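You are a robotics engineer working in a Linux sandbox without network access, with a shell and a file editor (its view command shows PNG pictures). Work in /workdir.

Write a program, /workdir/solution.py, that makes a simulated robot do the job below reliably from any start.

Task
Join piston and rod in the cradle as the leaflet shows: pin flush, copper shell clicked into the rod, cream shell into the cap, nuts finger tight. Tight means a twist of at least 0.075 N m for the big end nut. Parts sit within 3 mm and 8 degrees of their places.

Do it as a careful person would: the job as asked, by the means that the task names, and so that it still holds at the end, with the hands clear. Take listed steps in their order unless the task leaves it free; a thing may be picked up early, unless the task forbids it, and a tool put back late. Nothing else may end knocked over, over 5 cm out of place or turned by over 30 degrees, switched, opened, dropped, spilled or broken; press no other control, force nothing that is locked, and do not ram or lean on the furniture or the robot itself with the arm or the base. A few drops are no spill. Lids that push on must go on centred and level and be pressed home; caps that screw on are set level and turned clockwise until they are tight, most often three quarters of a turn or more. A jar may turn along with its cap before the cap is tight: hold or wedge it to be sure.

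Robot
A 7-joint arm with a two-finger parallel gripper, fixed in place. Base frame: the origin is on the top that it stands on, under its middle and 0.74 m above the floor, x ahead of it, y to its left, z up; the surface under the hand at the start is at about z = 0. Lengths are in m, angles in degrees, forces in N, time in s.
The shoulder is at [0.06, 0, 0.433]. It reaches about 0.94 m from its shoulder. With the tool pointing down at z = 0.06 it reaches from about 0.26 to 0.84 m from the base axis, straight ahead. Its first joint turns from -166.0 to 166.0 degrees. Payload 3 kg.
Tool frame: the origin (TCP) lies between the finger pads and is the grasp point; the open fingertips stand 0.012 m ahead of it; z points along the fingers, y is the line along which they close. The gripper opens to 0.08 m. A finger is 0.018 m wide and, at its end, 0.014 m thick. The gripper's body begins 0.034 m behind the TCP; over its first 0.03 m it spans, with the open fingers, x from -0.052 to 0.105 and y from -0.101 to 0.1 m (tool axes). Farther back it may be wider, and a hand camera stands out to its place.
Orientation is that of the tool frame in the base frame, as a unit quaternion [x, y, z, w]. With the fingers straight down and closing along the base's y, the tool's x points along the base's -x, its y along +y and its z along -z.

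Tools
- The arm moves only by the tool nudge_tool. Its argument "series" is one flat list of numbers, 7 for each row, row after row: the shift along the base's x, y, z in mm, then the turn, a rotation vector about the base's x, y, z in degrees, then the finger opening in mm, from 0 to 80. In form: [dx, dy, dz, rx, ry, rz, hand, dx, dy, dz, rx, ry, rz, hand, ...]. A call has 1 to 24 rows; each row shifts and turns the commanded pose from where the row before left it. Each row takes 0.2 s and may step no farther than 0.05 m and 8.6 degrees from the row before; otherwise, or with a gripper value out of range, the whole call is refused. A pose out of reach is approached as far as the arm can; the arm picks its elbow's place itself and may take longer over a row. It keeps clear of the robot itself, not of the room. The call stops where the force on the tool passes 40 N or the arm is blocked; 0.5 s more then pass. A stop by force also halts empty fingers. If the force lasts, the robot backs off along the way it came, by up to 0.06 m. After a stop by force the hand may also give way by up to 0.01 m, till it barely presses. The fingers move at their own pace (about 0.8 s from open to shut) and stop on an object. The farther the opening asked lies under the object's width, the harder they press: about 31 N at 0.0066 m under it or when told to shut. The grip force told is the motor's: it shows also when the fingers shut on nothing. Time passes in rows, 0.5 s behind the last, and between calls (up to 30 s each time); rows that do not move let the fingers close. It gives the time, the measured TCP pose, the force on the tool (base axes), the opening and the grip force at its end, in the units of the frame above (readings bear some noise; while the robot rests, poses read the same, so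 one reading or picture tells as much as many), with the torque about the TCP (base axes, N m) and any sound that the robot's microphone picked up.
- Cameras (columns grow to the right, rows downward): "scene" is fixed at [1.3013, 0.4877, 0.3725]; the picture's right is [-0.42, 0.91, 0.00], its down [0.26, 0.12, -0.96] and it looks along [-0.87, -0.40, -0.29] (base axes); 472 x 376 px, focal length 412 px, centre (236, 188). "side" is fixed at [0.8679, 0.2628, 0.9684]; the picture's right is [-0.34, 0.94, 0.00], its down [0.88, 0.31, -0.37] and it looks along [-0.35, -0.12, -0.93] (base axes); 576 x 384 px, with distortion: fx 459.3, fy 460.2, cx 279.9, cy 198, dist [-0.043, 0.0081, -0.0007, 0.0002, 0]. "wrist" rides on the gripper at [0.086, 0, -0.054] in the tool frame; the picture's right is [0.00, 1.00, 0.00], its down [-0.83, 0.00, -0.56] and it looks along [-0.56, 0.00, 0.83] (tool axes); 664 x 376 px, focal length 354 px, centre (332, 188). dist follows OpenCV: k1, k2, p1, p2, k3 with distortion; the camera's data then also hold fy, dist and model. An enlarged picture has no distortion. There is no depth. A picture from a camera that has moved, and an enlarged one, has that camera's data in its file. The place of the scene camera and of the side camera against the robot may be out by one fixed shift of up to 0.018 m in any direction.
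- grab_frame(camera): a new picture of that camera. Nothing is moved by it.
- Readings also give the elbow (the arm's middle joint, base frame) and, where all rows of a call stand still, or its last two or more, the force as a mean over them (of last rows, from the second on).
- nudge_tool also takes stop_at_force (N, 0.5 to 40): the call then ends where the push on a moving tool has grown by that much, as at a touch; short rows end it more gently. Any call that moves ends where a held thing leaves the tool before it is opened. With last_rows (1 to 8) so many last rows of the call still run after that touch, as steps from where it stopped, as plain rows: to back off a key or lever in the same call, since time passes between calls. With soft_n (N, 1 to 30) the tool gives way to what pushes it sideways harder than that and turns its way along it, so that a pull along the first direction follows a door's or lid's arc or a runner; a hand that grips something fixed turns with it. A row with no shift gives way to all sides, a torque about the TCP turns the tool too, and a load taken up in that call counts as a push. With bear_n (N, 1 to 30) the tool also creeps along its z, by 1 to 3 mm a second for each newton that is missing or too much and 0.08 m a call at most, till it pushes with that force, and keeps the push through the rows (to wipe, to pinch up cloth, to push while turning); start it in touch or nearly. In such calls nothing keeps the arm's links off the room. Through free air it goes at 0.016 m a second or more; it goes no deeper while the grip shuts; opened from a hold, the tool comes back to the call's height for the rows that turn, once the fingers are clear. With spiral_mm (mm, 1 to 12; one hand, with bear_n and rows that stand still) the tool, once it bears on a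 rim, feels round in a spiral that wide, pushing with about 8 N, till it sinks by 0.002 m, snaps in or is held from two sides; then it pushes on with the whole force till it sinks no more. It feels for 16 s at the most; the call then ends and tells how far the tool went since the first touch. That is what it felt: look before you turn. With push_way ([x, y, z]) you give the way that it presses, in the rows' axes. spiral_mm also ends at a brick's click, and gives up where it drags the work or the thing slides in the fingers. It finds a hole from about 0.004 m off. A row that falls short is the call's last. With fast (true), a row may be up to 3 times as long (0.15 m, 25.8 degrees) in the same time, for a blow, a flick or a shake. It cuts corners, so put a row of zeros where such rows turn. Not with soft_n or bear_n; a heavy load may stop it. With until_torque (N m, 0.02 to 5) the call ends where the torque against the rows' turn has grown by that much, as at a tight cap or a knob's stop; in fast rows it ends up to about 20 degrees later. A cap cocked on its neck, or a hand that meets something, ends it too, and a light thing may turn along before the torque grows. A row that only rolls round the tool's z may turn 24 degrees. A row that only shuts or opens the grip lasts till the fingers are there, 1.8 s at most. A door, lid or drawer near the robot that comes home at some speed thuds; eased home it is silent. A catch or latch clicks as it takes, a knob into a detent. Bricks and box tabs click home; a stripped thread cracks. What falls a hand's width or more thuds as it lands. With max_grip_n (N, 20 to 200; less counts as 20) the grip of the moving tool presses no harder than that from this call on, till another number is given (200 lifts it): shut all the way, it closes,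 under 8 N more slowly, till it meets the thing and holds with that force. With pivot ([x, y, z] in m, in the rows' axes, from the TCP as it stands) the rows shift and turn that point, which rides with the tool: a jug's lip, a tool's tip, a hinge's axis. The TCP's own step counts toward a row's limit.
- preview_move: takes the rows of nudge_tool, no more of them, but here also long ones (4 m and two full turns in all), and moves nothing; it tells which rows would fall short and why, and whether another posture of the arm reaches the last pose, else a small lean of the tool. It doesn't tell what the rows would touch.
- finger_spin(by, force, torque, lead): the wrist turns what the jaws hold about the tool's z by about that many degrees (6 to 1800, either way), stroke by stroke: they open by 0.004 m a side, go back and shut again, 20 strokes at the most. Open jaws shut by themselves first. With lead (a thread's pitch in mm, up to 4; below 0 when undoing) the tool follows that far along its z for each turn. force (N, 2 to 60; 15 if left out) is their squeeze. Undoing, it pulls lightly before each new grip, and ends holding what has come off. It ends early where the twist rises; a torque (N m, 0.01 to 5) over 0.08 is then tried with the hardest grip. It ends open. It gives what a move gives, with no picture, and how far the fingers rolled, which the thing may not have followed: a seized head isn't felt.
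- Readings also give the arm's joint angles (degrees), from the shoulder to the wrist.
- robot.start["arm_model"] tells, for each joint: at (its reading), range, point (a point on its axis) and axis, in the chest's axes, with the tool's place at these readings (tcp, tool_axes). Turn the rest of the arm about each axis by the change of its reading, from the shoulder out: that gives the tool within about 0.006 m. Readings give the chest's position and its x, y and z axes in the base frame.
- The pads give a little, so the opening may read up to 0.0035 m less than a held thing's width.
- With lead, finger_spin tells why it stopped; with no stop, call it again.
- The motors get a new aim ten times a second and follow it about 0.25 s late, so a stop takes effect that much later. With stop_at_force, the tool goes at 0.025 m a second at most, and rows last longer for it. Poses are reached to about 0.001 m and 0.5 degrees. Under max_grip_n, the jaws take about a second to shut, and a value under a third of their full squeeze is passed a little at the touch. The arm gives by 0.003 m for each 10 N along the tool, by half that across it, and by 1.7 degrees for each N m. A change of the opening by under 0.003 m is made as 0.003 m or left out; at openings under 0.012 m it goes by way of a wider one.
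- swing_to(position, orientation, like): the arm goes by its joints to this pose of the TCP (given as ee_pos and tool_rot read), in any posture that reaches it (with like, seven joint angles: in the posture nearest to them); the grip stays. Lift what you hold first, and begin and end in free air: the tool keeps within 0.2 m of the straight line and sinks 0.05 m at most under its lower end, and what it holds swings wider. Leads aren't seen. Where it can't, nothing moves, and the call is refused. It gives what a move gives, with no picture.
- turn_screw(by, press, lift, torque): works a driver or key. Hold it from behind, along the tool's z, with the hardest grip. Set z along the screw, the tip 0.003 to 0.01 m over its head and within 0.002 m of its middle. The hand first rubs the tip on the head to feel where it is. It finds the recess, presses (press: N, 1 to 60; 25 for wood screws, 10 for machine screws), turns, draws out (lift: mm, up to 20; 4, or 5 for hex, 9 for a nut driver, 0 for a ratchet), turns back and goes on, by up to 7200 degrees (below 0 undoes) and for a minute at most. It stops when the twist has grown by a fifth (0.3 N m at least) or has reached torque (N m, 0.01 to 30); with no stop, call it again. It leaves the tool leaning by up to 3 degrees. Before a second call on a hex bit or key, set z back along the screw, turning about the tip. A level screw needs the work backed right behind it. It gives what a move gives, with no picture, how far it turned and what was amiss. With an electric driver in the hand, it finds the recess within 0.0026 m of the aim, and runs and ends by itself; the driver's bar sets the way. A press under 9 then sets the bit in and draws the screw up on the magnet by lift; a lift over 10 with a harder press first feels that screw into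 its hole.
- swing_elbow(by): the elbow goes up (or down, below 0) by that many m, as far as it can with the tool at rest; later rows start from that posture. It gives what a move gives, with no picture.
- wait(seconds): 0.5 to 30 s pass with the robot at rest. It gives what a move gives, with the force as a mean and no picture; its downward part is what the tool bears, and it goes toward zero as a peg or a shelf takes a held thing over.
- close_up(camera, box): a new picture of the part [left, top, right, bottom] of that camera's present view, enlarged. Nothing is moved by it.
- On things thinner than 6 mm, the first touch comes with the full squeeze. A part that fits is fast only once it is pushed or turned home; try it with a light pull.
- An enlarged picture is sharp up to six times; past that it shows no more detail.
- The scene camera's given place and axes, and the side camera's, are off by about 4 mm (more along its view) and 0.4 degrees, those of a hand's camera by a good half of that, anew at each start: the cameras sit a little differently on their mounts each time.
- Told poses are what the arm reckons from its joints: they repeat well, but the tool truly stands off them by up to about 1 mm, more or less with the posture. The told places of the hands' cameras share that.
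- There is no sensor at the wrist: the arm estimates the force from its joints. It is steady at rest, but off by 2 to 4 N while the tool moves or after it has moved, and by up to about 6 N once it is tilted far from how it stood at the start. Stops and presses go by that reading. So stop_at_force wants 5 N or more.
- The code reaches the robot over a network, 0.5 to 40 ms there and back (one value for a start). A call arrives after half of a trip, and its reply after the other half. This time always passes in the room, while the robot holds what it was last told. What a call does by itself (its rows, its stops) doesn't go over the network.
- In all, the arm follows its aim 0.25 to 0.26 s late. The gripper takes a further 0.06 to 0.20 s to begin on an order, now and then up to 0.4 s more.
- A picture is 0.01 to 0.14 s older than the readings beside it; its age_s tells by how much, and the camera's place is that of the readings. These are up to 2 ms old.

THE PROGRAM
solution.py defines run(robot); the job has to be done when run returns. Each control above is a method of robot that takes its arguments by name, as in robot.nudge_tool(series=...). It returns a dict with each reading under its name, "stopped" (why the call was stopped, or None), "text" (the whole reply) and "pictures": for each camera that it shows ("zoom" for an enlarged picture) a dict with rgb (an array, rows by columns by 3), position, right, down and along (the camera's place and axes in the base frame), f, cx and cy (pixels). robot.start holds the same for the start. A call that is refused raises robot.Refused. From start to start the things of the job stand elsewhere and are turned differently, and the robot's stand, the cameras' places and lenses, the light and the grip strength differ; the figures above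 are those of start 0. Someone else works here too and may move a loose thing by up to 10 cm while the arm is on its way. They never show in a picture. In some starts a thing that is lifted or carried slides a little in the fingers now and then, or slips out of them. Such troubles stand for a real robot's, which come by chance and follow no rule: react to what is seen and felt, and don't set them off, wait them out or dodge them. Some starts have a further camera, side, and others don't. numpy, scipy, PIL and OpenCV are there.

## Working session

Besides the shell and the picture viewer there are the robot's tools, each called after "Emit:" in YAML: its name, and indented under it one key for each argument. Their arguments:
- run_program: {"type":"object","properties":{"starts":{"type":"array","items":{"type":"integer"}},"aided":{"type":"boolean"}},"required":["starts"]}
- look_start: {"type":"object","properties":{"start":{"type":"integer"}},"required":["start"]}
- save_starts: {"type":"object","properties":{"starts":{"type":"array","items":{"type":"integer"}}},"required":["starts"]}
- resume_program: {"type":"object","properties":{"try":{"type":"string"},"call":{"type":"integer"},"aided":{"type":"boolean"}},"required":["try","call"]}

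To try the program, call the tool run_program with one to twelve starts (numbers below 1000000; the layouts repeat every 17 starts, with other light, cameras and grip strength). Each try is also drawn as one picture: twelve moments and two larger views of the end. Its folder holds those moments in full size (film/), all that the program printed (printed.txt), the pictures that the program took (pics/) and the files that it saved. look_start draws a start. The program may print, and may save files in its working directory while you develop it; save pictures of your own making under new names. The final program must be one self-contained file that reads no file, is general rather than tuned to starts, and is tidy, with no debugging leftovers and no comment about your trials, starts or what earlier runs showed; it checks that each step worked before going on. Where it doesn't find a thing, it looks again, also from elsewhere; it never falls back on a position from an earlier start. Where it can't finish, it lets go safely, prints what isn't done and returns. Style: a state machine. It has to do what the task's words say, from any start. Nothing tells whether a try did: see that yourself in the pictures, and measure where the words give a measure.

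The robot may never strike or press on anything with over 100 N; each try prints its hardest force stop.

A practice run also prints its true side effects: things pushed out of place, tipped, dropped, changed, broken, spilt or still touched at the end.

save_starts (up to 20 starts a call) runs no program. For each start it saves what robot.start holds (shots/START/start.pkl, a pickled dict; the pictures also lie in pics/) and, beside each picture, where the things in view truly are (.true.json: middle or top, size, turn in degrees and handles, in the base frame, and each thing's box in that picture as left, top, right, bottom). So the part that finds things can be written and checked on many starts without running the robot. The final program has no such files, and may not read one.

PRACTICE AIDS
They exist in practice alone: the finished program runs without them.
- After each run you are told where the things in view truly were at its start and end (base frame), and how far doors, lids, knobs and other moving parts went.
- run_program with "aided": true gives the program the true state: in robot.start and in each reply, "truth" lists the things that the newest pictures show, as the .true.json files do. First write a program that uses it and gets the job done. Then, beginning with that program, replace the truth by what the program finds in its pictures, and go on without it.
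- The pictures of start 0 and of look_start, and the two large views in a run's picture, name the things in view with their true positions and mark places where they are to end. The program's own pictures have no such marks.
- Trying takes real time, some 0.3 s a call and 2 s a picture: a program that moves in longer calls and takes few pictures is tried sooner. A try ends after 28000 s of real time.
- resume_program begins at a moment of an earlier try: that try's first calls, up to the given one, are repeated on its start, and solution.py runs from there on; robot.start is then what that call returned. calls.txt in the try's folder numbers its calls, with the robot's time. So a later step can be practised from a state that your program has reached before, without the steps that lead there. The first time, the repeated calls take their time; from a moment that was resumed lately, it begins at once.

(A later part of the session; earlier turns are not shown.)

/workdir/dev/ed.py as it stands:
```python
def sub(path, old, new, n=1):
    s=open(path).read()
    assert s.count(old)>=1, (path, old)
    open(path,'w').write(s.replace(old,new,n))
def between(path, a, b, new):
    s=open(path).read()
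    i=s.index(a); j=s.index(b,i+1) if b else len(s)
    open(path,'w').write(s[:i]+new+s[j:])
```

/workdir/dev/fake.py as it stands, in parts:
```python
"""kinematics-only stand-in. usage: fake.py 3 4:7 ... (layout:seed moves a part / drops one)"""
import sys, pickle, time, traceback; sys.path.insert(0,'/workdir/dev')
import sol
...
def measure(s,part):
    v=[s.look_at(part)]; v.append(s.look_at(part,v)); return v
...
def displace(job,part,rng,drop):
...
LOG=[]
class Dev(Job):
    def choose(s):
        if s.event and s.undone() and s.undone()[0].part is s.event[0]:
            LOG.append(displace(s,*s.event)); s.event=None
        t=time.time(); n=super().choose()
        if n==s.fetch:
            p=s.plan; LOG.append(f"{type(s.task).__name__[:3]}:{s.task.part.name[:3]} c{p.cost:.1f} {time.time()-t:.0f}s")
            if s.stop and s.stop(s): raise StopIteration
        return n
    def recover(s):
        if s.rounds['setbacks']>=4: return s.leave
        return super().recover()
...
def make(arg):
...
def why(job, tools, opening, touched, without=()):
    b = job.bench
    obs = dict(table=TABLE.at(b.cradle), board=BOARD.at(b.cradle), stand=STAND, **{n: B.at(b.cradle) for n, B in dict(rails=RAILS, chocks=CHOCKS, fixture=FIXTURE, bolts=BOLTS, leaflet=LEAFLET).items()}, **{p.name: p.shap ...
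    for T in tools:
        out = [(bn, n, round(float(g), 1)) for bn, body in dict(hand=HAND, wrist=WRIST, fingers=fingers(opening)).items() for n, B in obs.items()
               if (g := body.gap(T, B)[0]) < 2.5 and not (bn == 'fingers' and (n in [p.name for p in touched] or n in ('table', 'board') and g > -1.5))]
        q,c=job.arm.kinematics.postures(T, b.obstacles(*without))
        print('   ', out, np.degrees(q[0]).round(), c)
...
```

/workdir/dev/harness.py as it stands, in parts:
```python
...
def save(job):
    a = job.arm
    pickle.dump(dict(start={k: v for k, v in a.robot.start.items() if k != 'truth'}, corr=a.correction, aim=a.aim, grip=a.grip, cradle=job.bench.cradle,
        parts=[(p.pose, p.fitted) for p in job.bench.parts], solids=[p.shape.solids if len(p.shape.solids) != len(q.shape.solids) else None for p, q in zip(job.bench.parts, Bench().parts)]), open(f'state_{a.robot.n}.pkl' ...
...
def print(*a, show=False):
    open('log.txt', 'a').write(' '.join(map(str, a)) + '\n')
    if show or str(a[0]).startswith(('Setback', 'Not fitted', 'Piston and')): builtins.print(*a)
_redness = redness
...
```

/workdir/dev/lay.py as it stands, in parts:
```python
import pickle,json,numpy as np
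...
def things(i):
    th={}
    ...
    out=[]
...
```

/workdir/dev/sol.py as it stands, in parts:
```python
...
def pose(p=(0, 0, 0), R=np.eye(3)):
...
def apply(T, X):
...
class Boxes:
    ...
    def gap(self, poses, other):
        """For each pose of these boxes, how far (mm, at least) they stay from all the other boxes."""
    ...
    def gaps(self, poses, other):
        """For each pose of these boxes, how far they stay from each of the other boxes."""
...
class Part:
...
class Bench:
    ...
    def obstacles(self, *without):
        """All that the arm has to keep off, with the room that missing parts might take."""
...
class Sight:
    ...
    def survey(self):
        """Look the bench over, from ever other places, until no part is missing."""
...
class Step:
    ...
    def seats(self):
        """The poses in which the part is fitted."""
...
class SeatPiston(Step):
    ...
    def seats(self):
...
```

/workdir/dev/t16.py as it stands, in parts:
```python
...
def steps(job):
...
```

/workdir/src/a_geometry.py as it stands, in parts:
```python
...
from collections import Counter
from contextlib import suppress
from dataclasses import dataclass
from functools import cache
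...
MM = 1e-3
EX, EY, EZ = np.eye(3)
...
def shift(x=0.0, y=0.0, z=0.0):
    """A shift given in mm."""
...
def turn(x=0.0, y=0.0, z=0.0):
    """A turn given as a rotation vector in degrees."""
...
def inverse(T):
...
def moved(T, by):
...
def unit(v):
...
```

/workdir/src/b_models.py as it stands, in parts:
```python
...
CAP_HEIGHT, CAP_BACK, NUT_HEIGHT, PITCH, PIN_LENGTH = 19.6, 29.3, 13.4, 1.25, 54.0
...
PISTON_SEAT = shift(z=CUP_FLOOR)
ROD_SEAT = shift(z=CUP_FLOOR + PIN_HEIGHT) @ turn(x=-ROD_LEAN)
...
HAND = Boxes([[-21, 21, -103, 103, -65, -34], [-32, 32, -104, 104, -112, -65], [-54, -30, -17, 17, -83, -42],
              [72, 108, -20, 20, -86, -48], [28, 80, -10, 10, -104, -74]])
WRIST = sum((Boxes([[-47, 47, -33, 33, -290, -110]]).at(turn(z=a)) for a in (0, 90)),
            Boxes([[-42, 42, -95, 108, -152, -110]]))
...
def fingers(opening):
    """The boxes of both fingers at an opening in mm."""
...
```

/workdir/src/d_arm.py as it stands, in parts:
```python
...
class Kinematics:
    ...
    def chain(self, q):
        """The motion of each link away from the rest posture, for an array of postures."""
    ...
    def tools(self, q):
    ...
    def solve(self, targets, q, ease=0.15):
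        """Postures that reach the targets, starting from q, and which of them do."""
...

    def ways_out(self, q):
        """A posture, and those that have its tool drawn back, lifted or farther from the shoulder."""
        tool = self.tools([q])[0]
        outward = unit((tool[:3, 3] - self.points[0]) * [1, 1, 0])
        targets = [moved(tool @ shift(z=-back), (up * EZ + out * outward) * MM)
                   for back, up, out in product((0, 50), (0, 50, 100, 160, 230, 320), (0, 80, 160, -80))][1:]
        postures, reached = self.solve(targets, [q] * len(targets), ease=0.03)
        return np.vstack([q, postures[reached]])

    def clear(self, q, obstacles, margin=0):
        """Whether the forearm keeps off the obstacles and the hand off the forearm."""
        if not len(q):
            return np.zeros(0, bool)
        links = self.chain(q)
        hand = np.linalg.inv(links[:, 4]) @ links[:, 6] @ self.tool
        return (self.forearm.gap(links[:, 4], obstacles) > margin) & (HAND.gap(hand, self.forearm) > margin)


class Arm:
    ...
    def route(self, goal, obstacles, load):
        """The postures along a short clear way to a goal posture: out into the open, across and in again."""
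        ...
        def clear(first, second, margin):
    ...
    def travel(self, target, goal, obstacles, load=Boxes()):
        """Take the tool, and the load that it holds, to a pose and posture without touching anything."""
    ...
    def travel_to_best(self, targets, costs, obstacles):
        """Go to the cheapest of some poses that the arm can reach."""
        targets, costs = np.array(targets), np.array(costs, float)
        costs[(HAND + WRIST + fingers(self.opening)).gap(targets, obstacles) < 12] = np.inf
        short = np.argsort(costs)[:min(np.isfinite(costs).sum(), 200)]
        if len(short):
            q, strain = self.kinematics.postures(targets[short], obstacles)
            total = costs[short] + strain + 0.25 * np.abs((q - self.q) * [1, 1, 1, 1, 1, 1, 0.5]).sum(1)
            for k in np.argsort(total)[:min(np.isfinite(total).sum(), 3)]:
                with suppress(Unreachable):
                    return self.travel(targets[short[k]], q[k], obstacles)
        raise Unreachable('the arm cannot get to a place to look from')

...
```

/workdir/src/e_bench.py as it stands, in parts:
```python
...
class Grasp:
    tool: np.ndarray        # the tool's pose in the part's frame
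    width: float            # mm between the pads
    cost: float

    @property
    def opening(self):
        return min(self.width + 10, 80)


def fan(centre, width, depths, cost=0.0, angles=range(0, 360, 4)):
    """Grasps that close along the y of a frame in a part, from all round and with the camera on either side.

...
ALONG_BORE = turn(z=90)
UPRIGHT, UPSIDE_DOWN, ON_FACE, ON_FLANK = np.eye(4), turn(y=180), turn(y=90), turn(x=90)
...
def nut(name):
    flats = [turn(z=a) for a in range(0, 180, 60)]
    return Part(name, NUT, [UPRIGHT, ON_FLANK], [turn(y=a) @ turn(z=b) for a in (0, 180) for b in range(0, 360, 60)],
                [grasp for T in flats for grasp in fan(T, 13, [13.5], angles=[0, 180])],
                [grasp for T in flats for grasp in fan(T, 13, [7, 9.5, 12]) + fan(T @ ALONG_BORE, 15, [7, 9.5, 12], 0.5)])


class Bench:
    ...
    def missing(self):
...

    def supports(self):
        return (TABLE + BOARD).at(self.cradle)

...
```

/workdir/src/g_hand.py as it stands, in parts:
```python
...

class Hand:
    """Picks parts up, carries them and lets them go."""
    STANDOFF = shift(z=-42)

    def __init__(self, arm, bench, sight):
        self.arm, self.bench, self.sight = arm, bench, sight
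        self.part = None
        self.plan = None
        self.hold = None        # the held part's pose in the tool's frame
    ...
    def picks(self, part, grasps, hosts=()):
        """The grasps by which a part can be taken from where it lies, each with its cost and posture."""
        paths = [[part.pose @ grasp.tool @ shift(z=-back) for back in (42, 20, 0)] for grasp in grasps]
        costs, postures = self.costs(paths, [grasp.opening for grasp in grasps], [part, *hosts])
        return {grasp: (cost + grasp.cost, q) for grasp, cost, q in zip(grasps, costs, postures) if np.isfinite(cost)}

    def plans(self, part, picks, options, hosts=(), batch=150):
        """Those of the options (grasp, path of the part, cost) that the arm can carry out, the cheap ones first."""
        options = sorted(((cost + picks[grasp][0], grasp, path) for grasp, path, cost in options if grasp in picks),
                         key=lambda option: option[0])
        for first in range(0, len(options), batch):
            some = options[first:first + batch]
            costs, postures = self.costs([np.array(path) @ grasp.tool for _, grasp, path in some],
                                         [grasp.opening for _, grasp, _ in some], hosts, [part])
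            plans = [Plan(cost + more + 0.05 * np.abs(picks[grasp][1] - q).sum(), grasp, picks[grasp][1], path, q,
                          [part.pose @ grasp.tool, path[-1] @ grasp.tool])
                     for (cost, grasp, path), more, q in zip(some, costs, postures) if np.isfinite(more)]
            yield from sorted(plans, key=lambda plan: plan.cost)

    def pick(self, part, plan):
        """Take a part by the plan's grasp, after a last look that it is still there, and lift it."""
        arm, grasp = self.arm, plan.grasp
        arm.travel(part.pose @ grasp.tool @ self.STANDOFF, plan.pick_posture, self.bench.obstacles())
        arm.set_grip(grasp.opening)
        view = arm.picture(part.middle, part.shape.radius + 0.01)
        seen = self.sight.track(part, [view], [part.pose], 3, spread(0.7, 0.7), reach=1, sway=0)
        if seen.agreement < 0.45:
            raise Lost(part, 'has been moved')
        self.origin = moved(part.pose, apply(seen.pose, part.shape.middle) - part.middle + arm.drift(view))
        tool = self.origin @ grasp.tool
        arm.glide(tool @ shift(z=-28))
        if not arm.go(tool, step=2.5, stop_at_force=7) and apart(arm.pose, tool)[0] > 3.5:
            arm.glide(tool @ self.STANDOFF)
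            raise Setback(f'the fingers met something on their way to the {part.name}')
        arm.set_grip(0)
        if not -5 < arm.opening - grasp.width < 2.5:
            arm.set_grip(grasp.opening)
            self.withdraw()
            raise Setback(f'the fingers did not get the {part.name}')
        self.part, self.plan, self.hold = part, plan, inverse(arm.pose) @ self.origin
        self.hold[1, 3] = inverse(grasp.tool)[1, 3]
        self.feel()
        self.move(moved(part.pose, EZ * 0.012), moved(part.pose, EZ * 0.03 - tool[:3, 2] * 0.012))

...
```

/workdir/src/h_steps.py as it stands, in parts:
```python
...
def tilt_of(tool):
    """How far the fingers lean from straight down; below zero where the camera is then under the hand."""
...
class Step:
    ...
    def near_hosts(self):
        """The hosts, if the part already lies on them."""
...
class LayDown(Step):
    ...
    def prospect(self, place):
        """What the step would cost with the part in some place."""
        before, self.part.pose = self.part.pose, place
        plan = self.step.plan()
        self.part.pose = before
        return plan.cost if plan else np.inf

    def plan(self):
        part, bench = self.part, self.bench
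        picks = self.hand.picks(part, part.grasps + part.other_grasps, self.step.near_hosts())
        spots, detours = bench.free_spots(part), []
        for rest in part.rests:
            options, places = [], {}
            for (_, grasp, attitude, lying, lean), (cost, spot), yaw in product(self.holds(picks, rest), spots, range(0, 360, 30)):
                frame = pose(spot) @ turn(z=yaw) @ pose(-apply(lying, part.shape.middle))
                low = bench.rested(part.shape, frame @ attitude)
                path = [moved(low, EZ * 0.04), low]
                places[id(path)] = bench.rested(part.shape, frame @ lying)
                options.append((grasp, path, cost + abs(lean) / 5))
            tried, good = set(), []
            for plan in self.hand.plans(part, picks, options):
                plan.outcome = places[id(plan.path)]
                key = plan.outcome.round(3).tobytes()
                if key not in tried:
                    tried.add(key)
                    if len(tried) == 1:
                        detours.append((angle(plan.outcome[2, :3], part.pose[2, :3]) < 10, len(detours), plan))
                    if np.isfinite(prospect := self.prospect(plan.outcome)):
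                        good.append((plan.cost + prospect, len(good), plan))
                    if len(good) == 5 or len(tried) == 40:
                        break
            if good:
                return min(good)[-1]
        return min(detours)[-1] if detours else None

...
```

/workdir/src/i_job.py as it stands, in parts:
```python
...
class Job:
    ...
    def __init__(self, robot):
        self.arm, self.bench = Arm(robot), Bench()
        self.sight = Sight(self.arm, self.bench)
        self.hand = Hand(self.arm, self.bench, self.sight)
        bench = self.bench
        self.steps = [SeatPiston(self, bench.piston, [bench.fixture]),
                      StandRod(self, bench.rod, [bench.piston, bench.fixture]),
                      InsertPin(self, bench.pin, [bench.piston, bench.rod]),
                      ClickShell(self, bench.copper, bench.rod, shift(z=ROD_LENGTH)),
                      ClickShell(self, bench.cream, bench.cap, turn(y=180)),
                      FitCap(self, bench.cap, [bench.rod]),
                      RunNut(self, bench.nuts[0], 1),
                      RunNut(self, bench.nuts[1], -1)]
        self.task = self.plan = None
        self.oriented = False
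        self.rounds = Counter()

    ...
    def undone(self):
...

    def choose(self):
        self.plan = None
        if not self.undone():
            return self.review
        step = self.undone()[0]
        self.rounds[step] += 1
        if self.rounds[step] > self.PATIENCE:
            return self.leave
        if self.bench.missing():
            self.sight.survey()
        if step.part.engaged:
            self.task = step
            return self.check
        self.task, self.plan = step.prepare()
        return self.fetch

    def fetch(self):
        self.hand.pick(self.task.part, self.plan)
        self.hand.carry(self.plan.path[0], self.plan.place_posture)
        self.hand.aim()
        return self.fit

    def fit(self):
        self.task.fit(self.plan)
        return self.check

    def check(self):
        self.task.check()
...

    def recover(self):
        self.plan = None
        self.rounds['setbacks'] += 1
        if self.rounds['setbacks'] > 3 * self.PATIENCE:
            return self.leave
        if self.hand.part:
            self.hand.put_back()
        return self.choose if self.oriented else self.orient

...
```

```bash
cd /workdir && python3 - <<'E'
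import sys; sys.path.insert(0,'/workdir/dev')
from ed import *
between('src/d_arm.py','    def ways_out(self, q):','    def clear(self, q','''    def ways_out(self, q):
        """A posture, and others that draw its tool back, lift it or take it farther from the shoulder."""
        tool = self.tools([q])[0]
        outward = unit((tool[:3, 3] - self.points[0]) * [1, 1, 0])
        targets = [moved(tool @ shift(z=-back), (up * EZ + out * outward) * MM)
                   for back, up, out in product((0, 50), (0, 50, 100, 160, 230, 320), (0, 80, 160, -80))][1:]
        postures, reached = self.solve(targets, [q] * len(targets), ease=0.03)
        raised = [q - np.radians([0, shoulder, 0, elbow, 0, 0, 0])
                  for shoulder, elbow in product((10, 25, 45), (0, 15, 35))]
        return np.vstack([q, postures[reached], np.clip(raised, *self.limits.T)])

''')
sub('src/d_arm.py',"min(np.isfinite(total).sum(), 3)]","min(np.isfinite(total).sum(), 5)]")
sub('src/e_bench.py',"""    cost: float

    @property
    def opening""","""    cost: float
    skew: float = 0.0       # degrees by which the pads stand off square until they shut

    @property
    def taking(self):
        return self.tool @ turn(x=self.skew)

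    @property
    def opening""")
sub('src/e_bench.py',"""fan(T @ ALONG_BORE, 15, [7, 9.5, 12], 0.5)])""","""fan(T @ ALONG_BORE, 15, [7, 9.5, 12], 0.5)]
                + fan(ON_FLANK, NUT_HEIGHT, [7, 9.5, 12], 0.5, range(0, 360, 10)))""")
sub('src/e_bench.py',"""    def supports(self):""",'''    @contextmanager
    def supposing(self, places):
        """The bench as it would be with some parts in other places."""
        before = {part: part.pose for part in places}
        for part, place in places.items():
            part.pose = place
        try:
            yield
        finally:
            for part, place in before.items():
                part.pose = place

    def supports(self):''')
sub('src/a_geometry.py','from contextlib import suppress\nfrom dataclasses import dataclass','from contextlib import contextmanager, suppress\nfrom dataclasses import dataclass, replace')
sub('src/g_hand.py',"paths = [[part.pose @ grasp.tool @ shift(z=-back) for back in (42, 20, 0)] for grasp in grasps]",
 "stages = np.array([self.STANDOFF, shift(z=-20), shift()])\n        paths = [part.pose @ grasp.taking @ stages for grasp in grasps]")
sub('src/g_hand.py',"    def plans(self, part,",'''    def any_picks(self, part, hosts=()):
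        """All picks of a part; where it is hard to get at, those with the pads askew as well."""
        grasps = part.grasps + part.other_grasps
        picks = self.picks(part, grasps, hosts)
        if cheapest(picks) > 3.5:
            skewed = [replace(grasp, skew=skew, cost=grasp.cost + 1) for grasp in grasps for skew in (-10, 10)]
            picks.update(self.picks(part, skewed, hosts))
        return picks

    def plans(self, part,''')
sub('src/g_hand.py',"class Hand:",'''def cheapest(picks):
    return min((cost for cost, _ in picks.values()), default=np.inf)


class Hand:''')
sub('src/g_hand.py',"[part.pose @ grasp.tool, path[-1] @ grasp.tool]","[part.pose @ grasp.taking, path[-1] @ grasp.tool]")
sub('src/g_hand.py',"arm.travel(part.pose @ grasp.tool @ self.STANDOFF","arm.travel(part.pose @ grasp.taking @ self.STANDOFF")
sub('src/g_hand.py',"tool = self.origin @ grasp.tool\n","tool = self.origin @ grasp.taking\n")
sub('src/g_hand.py',"part, plan, inverse(arm.pose) @ self.origin\n","part, plan, inverse(arm.pose) @ tool @ inverse(grasp.tool)\n")
sub('src/h_steps.py',"""        before, self.part.pose = self.part.pose, place
        plan = self.step.plan()
        self.part.pose = before
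        return plan.cost if plan else np.inf
""","""        with self.bench.supposing({self.part: place}):
            plan = self.step.plan()
        return plan.cost if plan else np.inf
""")
sub('src/h_steps.py',"picks = self.hand.picks(part, part.grasps + part.other_grasps, self.step.near_hosts())","picks = self.hand.any_picks(part, self.step.near_hosts())")
open('src/h_steps.py','a').write('''

class Clear(LayDown):
    """Moves a part in good time from a place where the standing rod would shut it off."""

    def assembly(self):
        bench = self.bench
        return {bench.piston: bench.cradle @ PISTON_SEAT, bench.rod: bench.cradle @ ROD_SEAT}

    def needed(self):
        with self.bench.supposing(self.assembly()):
            later = cheapest(self.hand.any_picks(self.part))
        return later > 3 and later > cheapest(self.hand.any_picks(self.part)) + 1

    def prepare(self):
        self.sight.measure(self.part)
        return super().prepare()

    def prospect(self, place):
        with self.bench.supposing({**self.assembly(), self.part: place}):
            return cheapest(self.hand.picks(self.part, self.part.grasps))
''')
between('src/i_job.py','    def choose(self):','    def fetch(self):','''    def choose(self):
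        self.plan = None
        if not self.undone():
            return self.review
        self.task = step = self.undone()[0]
        if self.bench.missing():
            self.sight.survey()
        if step.part is self.bench.rod and self.precautions:
            return self.make_room
        self.rounds[step] += 1
        if self.rounds[step] > self.PATIENCE:
            return self.leave
        if step.part.engaged:
            return self.check
        self.task, self.plan = step.prepare()
        return self.fetch

    def make_room(self):
        precaution = self.precautions[0]
        self.rounds[precaution] += 1
        if self.rounds[precaution] > 3 or not precaution.needed():
            self.precautions.remove(precaution)
            return self.choose
        self.task, self.plan = precaution.prepare()
        return self.fetch

''')
sub('src/i_job.py',"        self.task = self.plan = None\n","        self.precautions = [Clear(step, step.part) for step in self.steps[2:]]\n        self.task = self.plan = None\n")
between('dev/fake.py',"    def choose(s):","    def recover(s):",'''    def choose(s):
        if s.event and s.undone() and s.undone()[0].part is s.event[0]:
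            LOG.append(displace(s,*s.event)); s.event=None
        s.t=time.time(); return super().choose()
    def fetch(s):
        p=s.plan; LOG.append(f"{type(s.task).__name__[:3]}:{s.task.part.name[:3]} c{p.cost:.1f}"+(' skew' if p.grasp.skew else '')+(f" {time.time()-s.t:.0f}s" if time.time()-s.t>6 else ''))
        if s.stop and s.stop(s): raise StopIteration
        return super().fetch()
''')
between('dev/harness.py',"    def choose(self):","    def recover(self):",'''    def choose(self):
        if getattr(self, 'saved', None) != self.arm.robot.n: save(self)
        self.saved = self.arm.robot.n
        return super().choose()
    def fetch(self):
        p = self.plan
        print('plan', type(self.task).__name__, self.task.part.name, f'cost {p.cost:.1f} w{p.grasp.width} skew {p.grasp.skew} tilt {tilt_of(p.tools[0]):.0f} > {tilt_of(p.tools[1]):.0f}', np.degrees(p.pick_posture).round(), np.degrees(p.place_posture).round())
        return super().fetch()
''')
sub('dev/harness.py',"('Setback', 'Not fitted', 'Piston and')","('Setback', 'Not fitted', 'Piston and', 'In doubt')")
E
./build.sh dev/harness.py; export OMP_NUM_THREADS=1 OPENBLAS_NUM_THREADS=1; (timeout 550 python3 dev/fake.py 3 5 0 2 16 15 1 4 > /tmp/f1.txt &  timeout 550 python3 dev/fake.py 8 6 11 9 10 12 13 14 > /tmp/f2.txt; wait); cat /tmp/f1.txt /tmp/f2.txt
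```

```text
3 OK 52s swings 185 | Sea:pis c3.0 | Sta:rod c3.8 | Ins:pin c4.3 | Lay:cop c3.6 | Cli:cop c2.3 | Lay:cap c3.4 | Cli:cre c0.8 | Lay:cap c4.3 | Fit:cap c2.2 | Lay:fir c3.3 | Run:fir c2.0 | Lay:sec c3.5 | Lay:sec c8.1 | Run:sec c2.3
5 OK 41s swings 169 | Sea:pis c3.4 | Sta:rod c4.0 | Ins:pin c3.3 | Lay:cop c4.9 | Cli:cop c2.3 | Lay:cre c4.2 | Cli:cre c1.7 | Lay:cap c5.7 | Fit:cap c1.5 | Run:fir c4.8 | Run:sec c2.5
0 OK 50s swings 165 | Sea:pis c2.6 | Sta:rod c3.7 | Ins:pin c3.3 | Lay:cop c3.6 | Cli:cop c2.1 | Lay:cre c2.8 | Cli:cre c0.8 | Lay:cap c5.1 | Fit:cap c2.0 | Lay:fir c3.6 | Run:fir c2.1 | Run:sec c2.1
2 OK 37s swings 149 | Sea:pis c3.0 | Sta:rod c3.7 | Ins:pin c3.8 | Cli:cop c2.1 | Cli:cre c0.7 | Lay:cap c6.1 | Fit:cap c2.0 | Run:fir c2.0 | Lay:sec c5.4 | Run:sec c1.9
16 OK 40s swings 157 | Sea:pis c3.1 | Sta:rod c3.9 | Ins:pin c3.1 | Lay:cop c3.7 | Cli:cop c2.2 | Cli:cre c0.7 | Lay:cap c6.3 | Fit:cap c1.7 | Lay:fir c3.6 | Run:fir c2.1 | Run:sec c2.3
15 OK 45s swings 160 | Sea:pis c2.7 | Lay:rod c7.7 | Sta:rod c3.2 | Ins:pin c3.0 | Cli:cop c2.3 | Lay:cap c4.0 | Cli:cre c0.8 | Lay:cap c6.2 | Fit:cap c1.9 | Run:fir c2.0 | Run:sec c2.1
1 OK 56s swings 178 | Sea:pis c2.8 | Sta:rod c3.8 | Ins:pin c4.2 | Lay:cop c4.3 | Cli:cop c2.2 | Lay:cre c4.7 | Cli:cre c0.4 | Lay:cap c8.9 | Fit:cap c1.6 | Lay:fir c4.8 | Run:fir c1.9 | Lay:sec c3.2 | Run:sec c1.9
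4 OK 36s swings 148 | Sea:pis c3.2 | Sta:rod c3.8 | Ins:pin c3.8 | Cli:cop c2.1 | Lay:cap c3.8 | Cli:cre c0.8 | Lay:cap c7.6 | Fit:cap c1.8 | Run:fir c1.9 | Run:sec c2.1
8 FAIL 62s swings 181 | Sea:pis c3.2 | Cle:cop c8.5 skew 7s | Sta:rod c3.7 | Ins:pin c3.6 | Cli:cop c3.1 | Lay:cap c5.1 | Cli:cre c1.0 | Lay:cap c7.2 | Fit:cap c1.9 | Lay:fir c3.6 | Run:fir c2.0 | 
  !! Setback: the second nut cannot be got at. | 
  !! Setback: the second nut cannot be got at. | 
  !! Setback: the second nut cannot be got at. | 
  !! Setback: the second nut cannot be got at. | 
  !! Setback: the second nut cannot be got at. | 
  !! Not fitted: second nut.
6 OK 57s swings 161 | Sea:pis c2.4 | Sta:rod c3.7 | Ins:pin c4.2 | Cli:cop c2.1 | Lay:cre c4.1 | 
  !! Setback: the arm cannot get to a place to look from. | Cli:cre c1.0 | Lay:cap c7.2 | Fit:cap c1.8 | Run:fir c2.0 | Run:sec c2.0
11 OK 37s swings 135 | Sea:pis c3.0 | Sta:rod c3.7 | Ins:pin c3.6 | Cli:cop c2.3 | Cli:cre c0.8 | Lay:cap c6.5 | Fit:cap c1.6 | Run:fir c2.4 | Lay:sec c2.8 | Run:sec c2.1
9 OK 44s swings 165 | Sea:pis c2.4 | Sta:rod c3.7 | Ins:pin c3.4 | Lay:cop c3.9 | Cli:cop c2.2 | Lay:cre c3.2 | Cli:cre c0.6 | Lay:cap c5.2 | Fit:cap c1.7 | Run:fir c3.6 | Lay:sec c3.0 | Run:sec c2.1
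10 OK 40s swings 159 | Lay:pis c4.4 | Sea:pis c2.4 | Sta:rod c4.4 | Ins:pin c5.7 | Cli:cop c2.1 | Cli:cre c0.8 | Lay:cap c8.5 | Fit:cap c2.1 | Run:fir c2.1 | Run:sec c2.0
12 OK 44s swings 159 | Sea:pis c5.2 | Sta:rod c3.7 | Ins:pin c3.8 | Cli:cop c3.6 | Cli:cre c0.8 | Lay:cap c3.9 | Fit:cap c1.8 | Lay:fir c4.0 | Run:fir c2.0 | Lay:sec c5.2 | Run:sec c2.0
13 OK 51s swings 173 | Sea:pis c2.2 | Sta:rod c4.1 | Ins:pin c3.6 | Lay:cop c2.8 | Cli:cop c2.3 | Lay:cre c3.2 | Cli:cre c0.8 | Lay:cap c3.4 | Lay:cap c5.7 | Fit:cap c2.4 | Run:fir c2.1 | Lay:sec c3.0 | Run:sec c2.1
14 OK 44s swings 174 | Sea:pis c2.5 | Sta:rod c3.9 | Ins:pin c4.5 | Lay:cop c4.7 | Cli:cop c2.0 | Lay:cap c5.2 | Cli:cre c0.9 | Lay:cap c6.9 | Fit:cap c1.9 | Run:fir c2.0 | Lay:sec c4.3 | Run:sec c2.1
```

```bash
cd /workdir
cat > /tmp/t2.py <<'E'
import sys; sys.path.insert(0,'/workdir/dev')
from fake import *
job=make('8'); b=job.bench; p=b.nuts[1]
print(apply(inverse(b.cradle),p.middle),p.pose[2,:3])
G=p.other_grasps+p.grasps
for stage in range(3):
    if stage: s=job.steps[stage-1]; s.part.pose=s.seats()[0]
    picks=job.hand.any_picks(p); print(stage,len(picks),cheapest(picks))
    room=np.array([job.hand.room(p.pose@g.tool,g.opening,[p])[0] for g in G])
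    for k in np.argsort(-room)[:6]:
        g=G[k]; T=p.pose@g.tool; print(g.width,(inverse(b.cradle)@T)[:3,2],(inverse(b.cradle)@T)[:3,1],round(tilt_of(T)),room[k].round(1),end=''); why(job,[T],g.opening,[p])
job=make('6'); b=job.bench
for s in job.steps[:3]: s.part.pose=s.seats()[0]
arm=job.arm; arm.q=np.radians([  20.,   25.,   16.,  155.,  -84.,   22., -182.]); k=arm.kinematics
ex=k.ways_out(arm.q); print(len(ex))
obs=b.obstacles(); body=HAND+WRIST+fingers(80)
for e in ex:
    way=np.linspace(arm.q,e,20); links=k.chain(way); hand = np.linalg.inv(links[:, 4]) @ links[:, 6] @ k.tool
    g=body.gaps(k.tools(way),obs)
    print(np.degrees(e).round(), k.tools([e])[0][:3,3], g.min().round(), g.min(0).argmin(), k.forearm.gap(links[:,4],obs).min().round(), HAND.gap(hand,k.forearm).min().round())
E
python3 /tmp/t2.py | cut -c1-250
```

```text
[0.03 0.1  0.02] [ 0. -0.  1.]
0 3 2.235920899362973
13 [ 0.06 -0.27 -0.96] [-0.98 -0.21 -0.  ] 16 1.4    [] [ 38.  44.  10. 126. -72.  24. -31.] [0.26]
13 [ 0.06 -0.27 -0.96] [-0.98 -0.21 -0.  ] 16 1.2    [] [ 38.  43.  10. 126. -72.  24. -32.] [0.26]
13 [ 0.06 -0.27 -0.96] [-0.98 -0.21 -0.  ] 16 0.0    [] [ 38.  44.  11. 125. -73.  24. -31.] [0.26]
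13 [ 0.07 -0.33 -0.94] [-0.98 -0.21 -0.  ] 20 -0.1    [('hand', 'fixture', 1.9)] [ 42.  44.   8. 125. -74.  27. -28.] [0.23]
13 [ 0.07 -0.33 -0.94] [-0.98 -0.21 -0.  ] 20 -0.3    [('hand', 'fixture', 1.7)] [ 42.  43.   8. 125. -73.  27. -28.] [0.23]
13 [ 0.07 -0.33 -0.94] [-0.98 -0.21 -0.  ] 20 -0.4    [('hand', 'fixture', 1.6)] [ 42.  43.   8. 126. -73.  27. -29.] [0.23]
1 3 2.235920899362973
13 [ 0.06 -0.27 -0.96] [-0.98 -0.21 -0.  ] 16 1.4    [] [ 38.  44.  10. 126. -72.  24. -31.] [0.26]
13 [ 0.06 -0.27 -0.96] [-0.98 -0.21 -0.  ] 16 1.2    [] [ 38.  43.  10. 126. -72.  24. -32.] [0.26]
13 [ 0.07 -0.33 -0.94] [-0.98 -0.21 -0.  ] 20 -0.1    [('hand', 'fixture', 1.9)] [ 42.  44.   8. 125. -74.  27. -28.] [0.23]
13 [ 0.06 -0.27 -0.96] [-0.98 -0.21 -0.  ] 16 -0.2    [('hand', 'piston', 1.8)] [ 38.  44.  11. 125. -73.  24. -31.] [0.26]
13 [ 0.07 -0.33 -0.94] [-0.98 -0.21 -0.  ] 20 -0.3    [('hand', 'fixture', 1.7)] [ 42.  43.   8. 125. -73.  27. -28.] [0.23]
13 [ 0.07 -0.33 -0.94] [-0.98 -0.21 -0.  ] 20 -0.4    [('hand', 'fixture', 1.6)] [ 42.  43.   8. 126. -73.  27. -29.] [0.23]
2 2 2.235920899362973
13 [ 0.06 -0.27 -0.96] [-0.98 -0.21 -0.  ] 16 1.4    [] [ 66.  44. -14. 130. -42.   9. -50.] [inf]
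13 [ 0.06 -0.27 -0.96] [-0.98 -0.21 -0.  ] 16 1.2    [] [ 65.  43. -14. 130. -43.  10. -49.] [inf]
13 [ 0.07 -0.33 -0.94] [-0.98 -0.21 -0.  ] 20 -0.1    [('hand', 'fixture', 1.9)] [ 59.  43.  -8. 127. -60.  17. -35.] [inf]
13 [ 0.06 -0.27 -0.96] [-0.98 -0.21 -0.  ] 16 -0.2    [('hand', 'piston', 1.8)] [ 67.  44. -15. 130. -40.   9. -52.] [inf]
13 [ 0.07 -0.33 -0.94] [-0.98 -0.21 -0.  ] 20 -0.3    [('hand', 'fixture', 1.7)] [ 58.  43.  -7. 127. -60.  17. -35.] [inf]
13 [ 0.07 -0.33 -0.94] [-0.98 -0.21 -0.  ] 20 -0.4    [('hand', 'fixture', 1.6)] [ 58.  42.  -6. 127. -61.  18. -35.] [inf]
19
[  20.   25.   16.  155.  -84.   22. -182.] [0.28 0.21 0.08] 18.0 8 64.0 58.0
[   9.   32.   29.  144.  -75.   31. -193.] [0.34 0.26 0.08] -30.0 33 40.0 42.0
[   0.   43.   41.  131.  -74.   44. -200.] [0.4  0.32 0.08] -34.0 8 20.0 22.0
[  26.   22.    8.  163. -102.   19. -164.] [0.22 0.15 0.08] 4.0 2 11.0 46.0
[   5.   14.   32.  161.  -69.   24. -196.] [0.28 0.21 0.13] 17.0 13 28.0 44.0
[  -6.   26.   45.  148.  -68.   36. -200.] [0.34 0.26 0.13] -26.0 32 42.0 30.0
[  -8.   38.   50.  134.  -69.   47. -204.] [0.4  0.32 0.13] -28.0 35 40.0 22.0
[   8.   15.   32.  161.  -68.   25. -195.] [0.27 0.22 0.13] 16.0 13 29.0 44.0
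[  -4.   26.   45.  148.  -67.   36. -199.] [0.33 0.27 0.13] -25.0 14 41.0 31.0
[  -6.   39.   50.  133.  -68.   48. -203.] [0.39 0.33 0.13] -29.0 8 42.0 22.0
[  20.   15.   16.  155.  -84.   22. -182.] [0.33 0.22 0.14] -7.0 32 40.0 58.0
[  20.   15.   16.  140.  -84.   22. -182.] [0.45 0.3  0.21] -25.0 32 43.0 58.0
[  20.   15.   16.  120.  -84.   22. -182.] [0.58 0.39 0.35] -30.0 32 40.0 58.0
[  20.    0.   16.  155.  -84.   22. -182.] [0.39 0.25 0.23] -6.0 32 41.0 58.0
[  20.    0.   16.  140.  -84.   22. -182.] [0.49 0.32 0.34] -19.0 32 43.0 58.0
[  20.    0.   16.  120.  -84.   22. -182.] [0.58 0.39 0.52] -23.0 32 45.0 58.0
[  20.  -20.   16.  155.  -84.   22. -182.] [0.44 0.26 0.38] -5.0 36 35.0 58.0
[  20.  -20.   16.  140.  -84.   22. -182.] [0.49 0.32 0.52] -15.0 32 41.0 58.0
[  20.  -20.   16.  120.  -84.   22. -182.] [0.52 0.36 0.73] -19.0 32 43.0 58.0
```

```bash
cd /workdir && cat build.sh && wc -l src/*.py dev/*.py
```

```text
#!/bin/bash
cd /workdir
cat src/*.py "$@" > solution.py
cat src/*.py > dev/sol.py
   246 src/a_geometry.py
    82 src/b_models.py
   285 src/c_vision.py
   286 src/d_arm.py
   169 src/e_bench.py
   180 src/f_sight.py
   185 src/g_hand.py
   440 src/h_steps.py
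   121 src/i_job.py
    13 dev/e1.py
    30 dev/e2.py
    31 dev/e3.py
    10 dev/e4.py
    20 dev/e5.py
     8 dev/ed.py
   115 dev/fake.py
   120 dev/harness.py
    17 dev/lay.py
    44 dev/mo.py
    13 dev/mont.py
    41 dev/off.py
    51 dev/pfit.py
    12 dev/r1.py
    10 dev/r2.py
    26 dev/r3.py
     4 dev/r4.py
     1 dev/r5.py
    19 dev/r6.py
  1994 dev/sol.py
     7 dev/sv.py
    18 dev/t1.py
    20 dev/t10.py
    10 dev/t11.py
    15 dev/t12.py
    16 dev/t13.py
    11 dev/t14.py
    13 dev/t15.py
    24 dev/t16.py
    15 dev/t17.py
    21 dev/t18.py
    11 dev/t19.py
    16 dev/t2.py
    42 dev/t3.py
    25 dev/t4.py
    15 dev/t5.py
    11 dev/t6.py
    21 dev/t7.py
    12 dev/t8.py
    10 dev/t9.py
   113 dev/vis0.py
  5019 total
```

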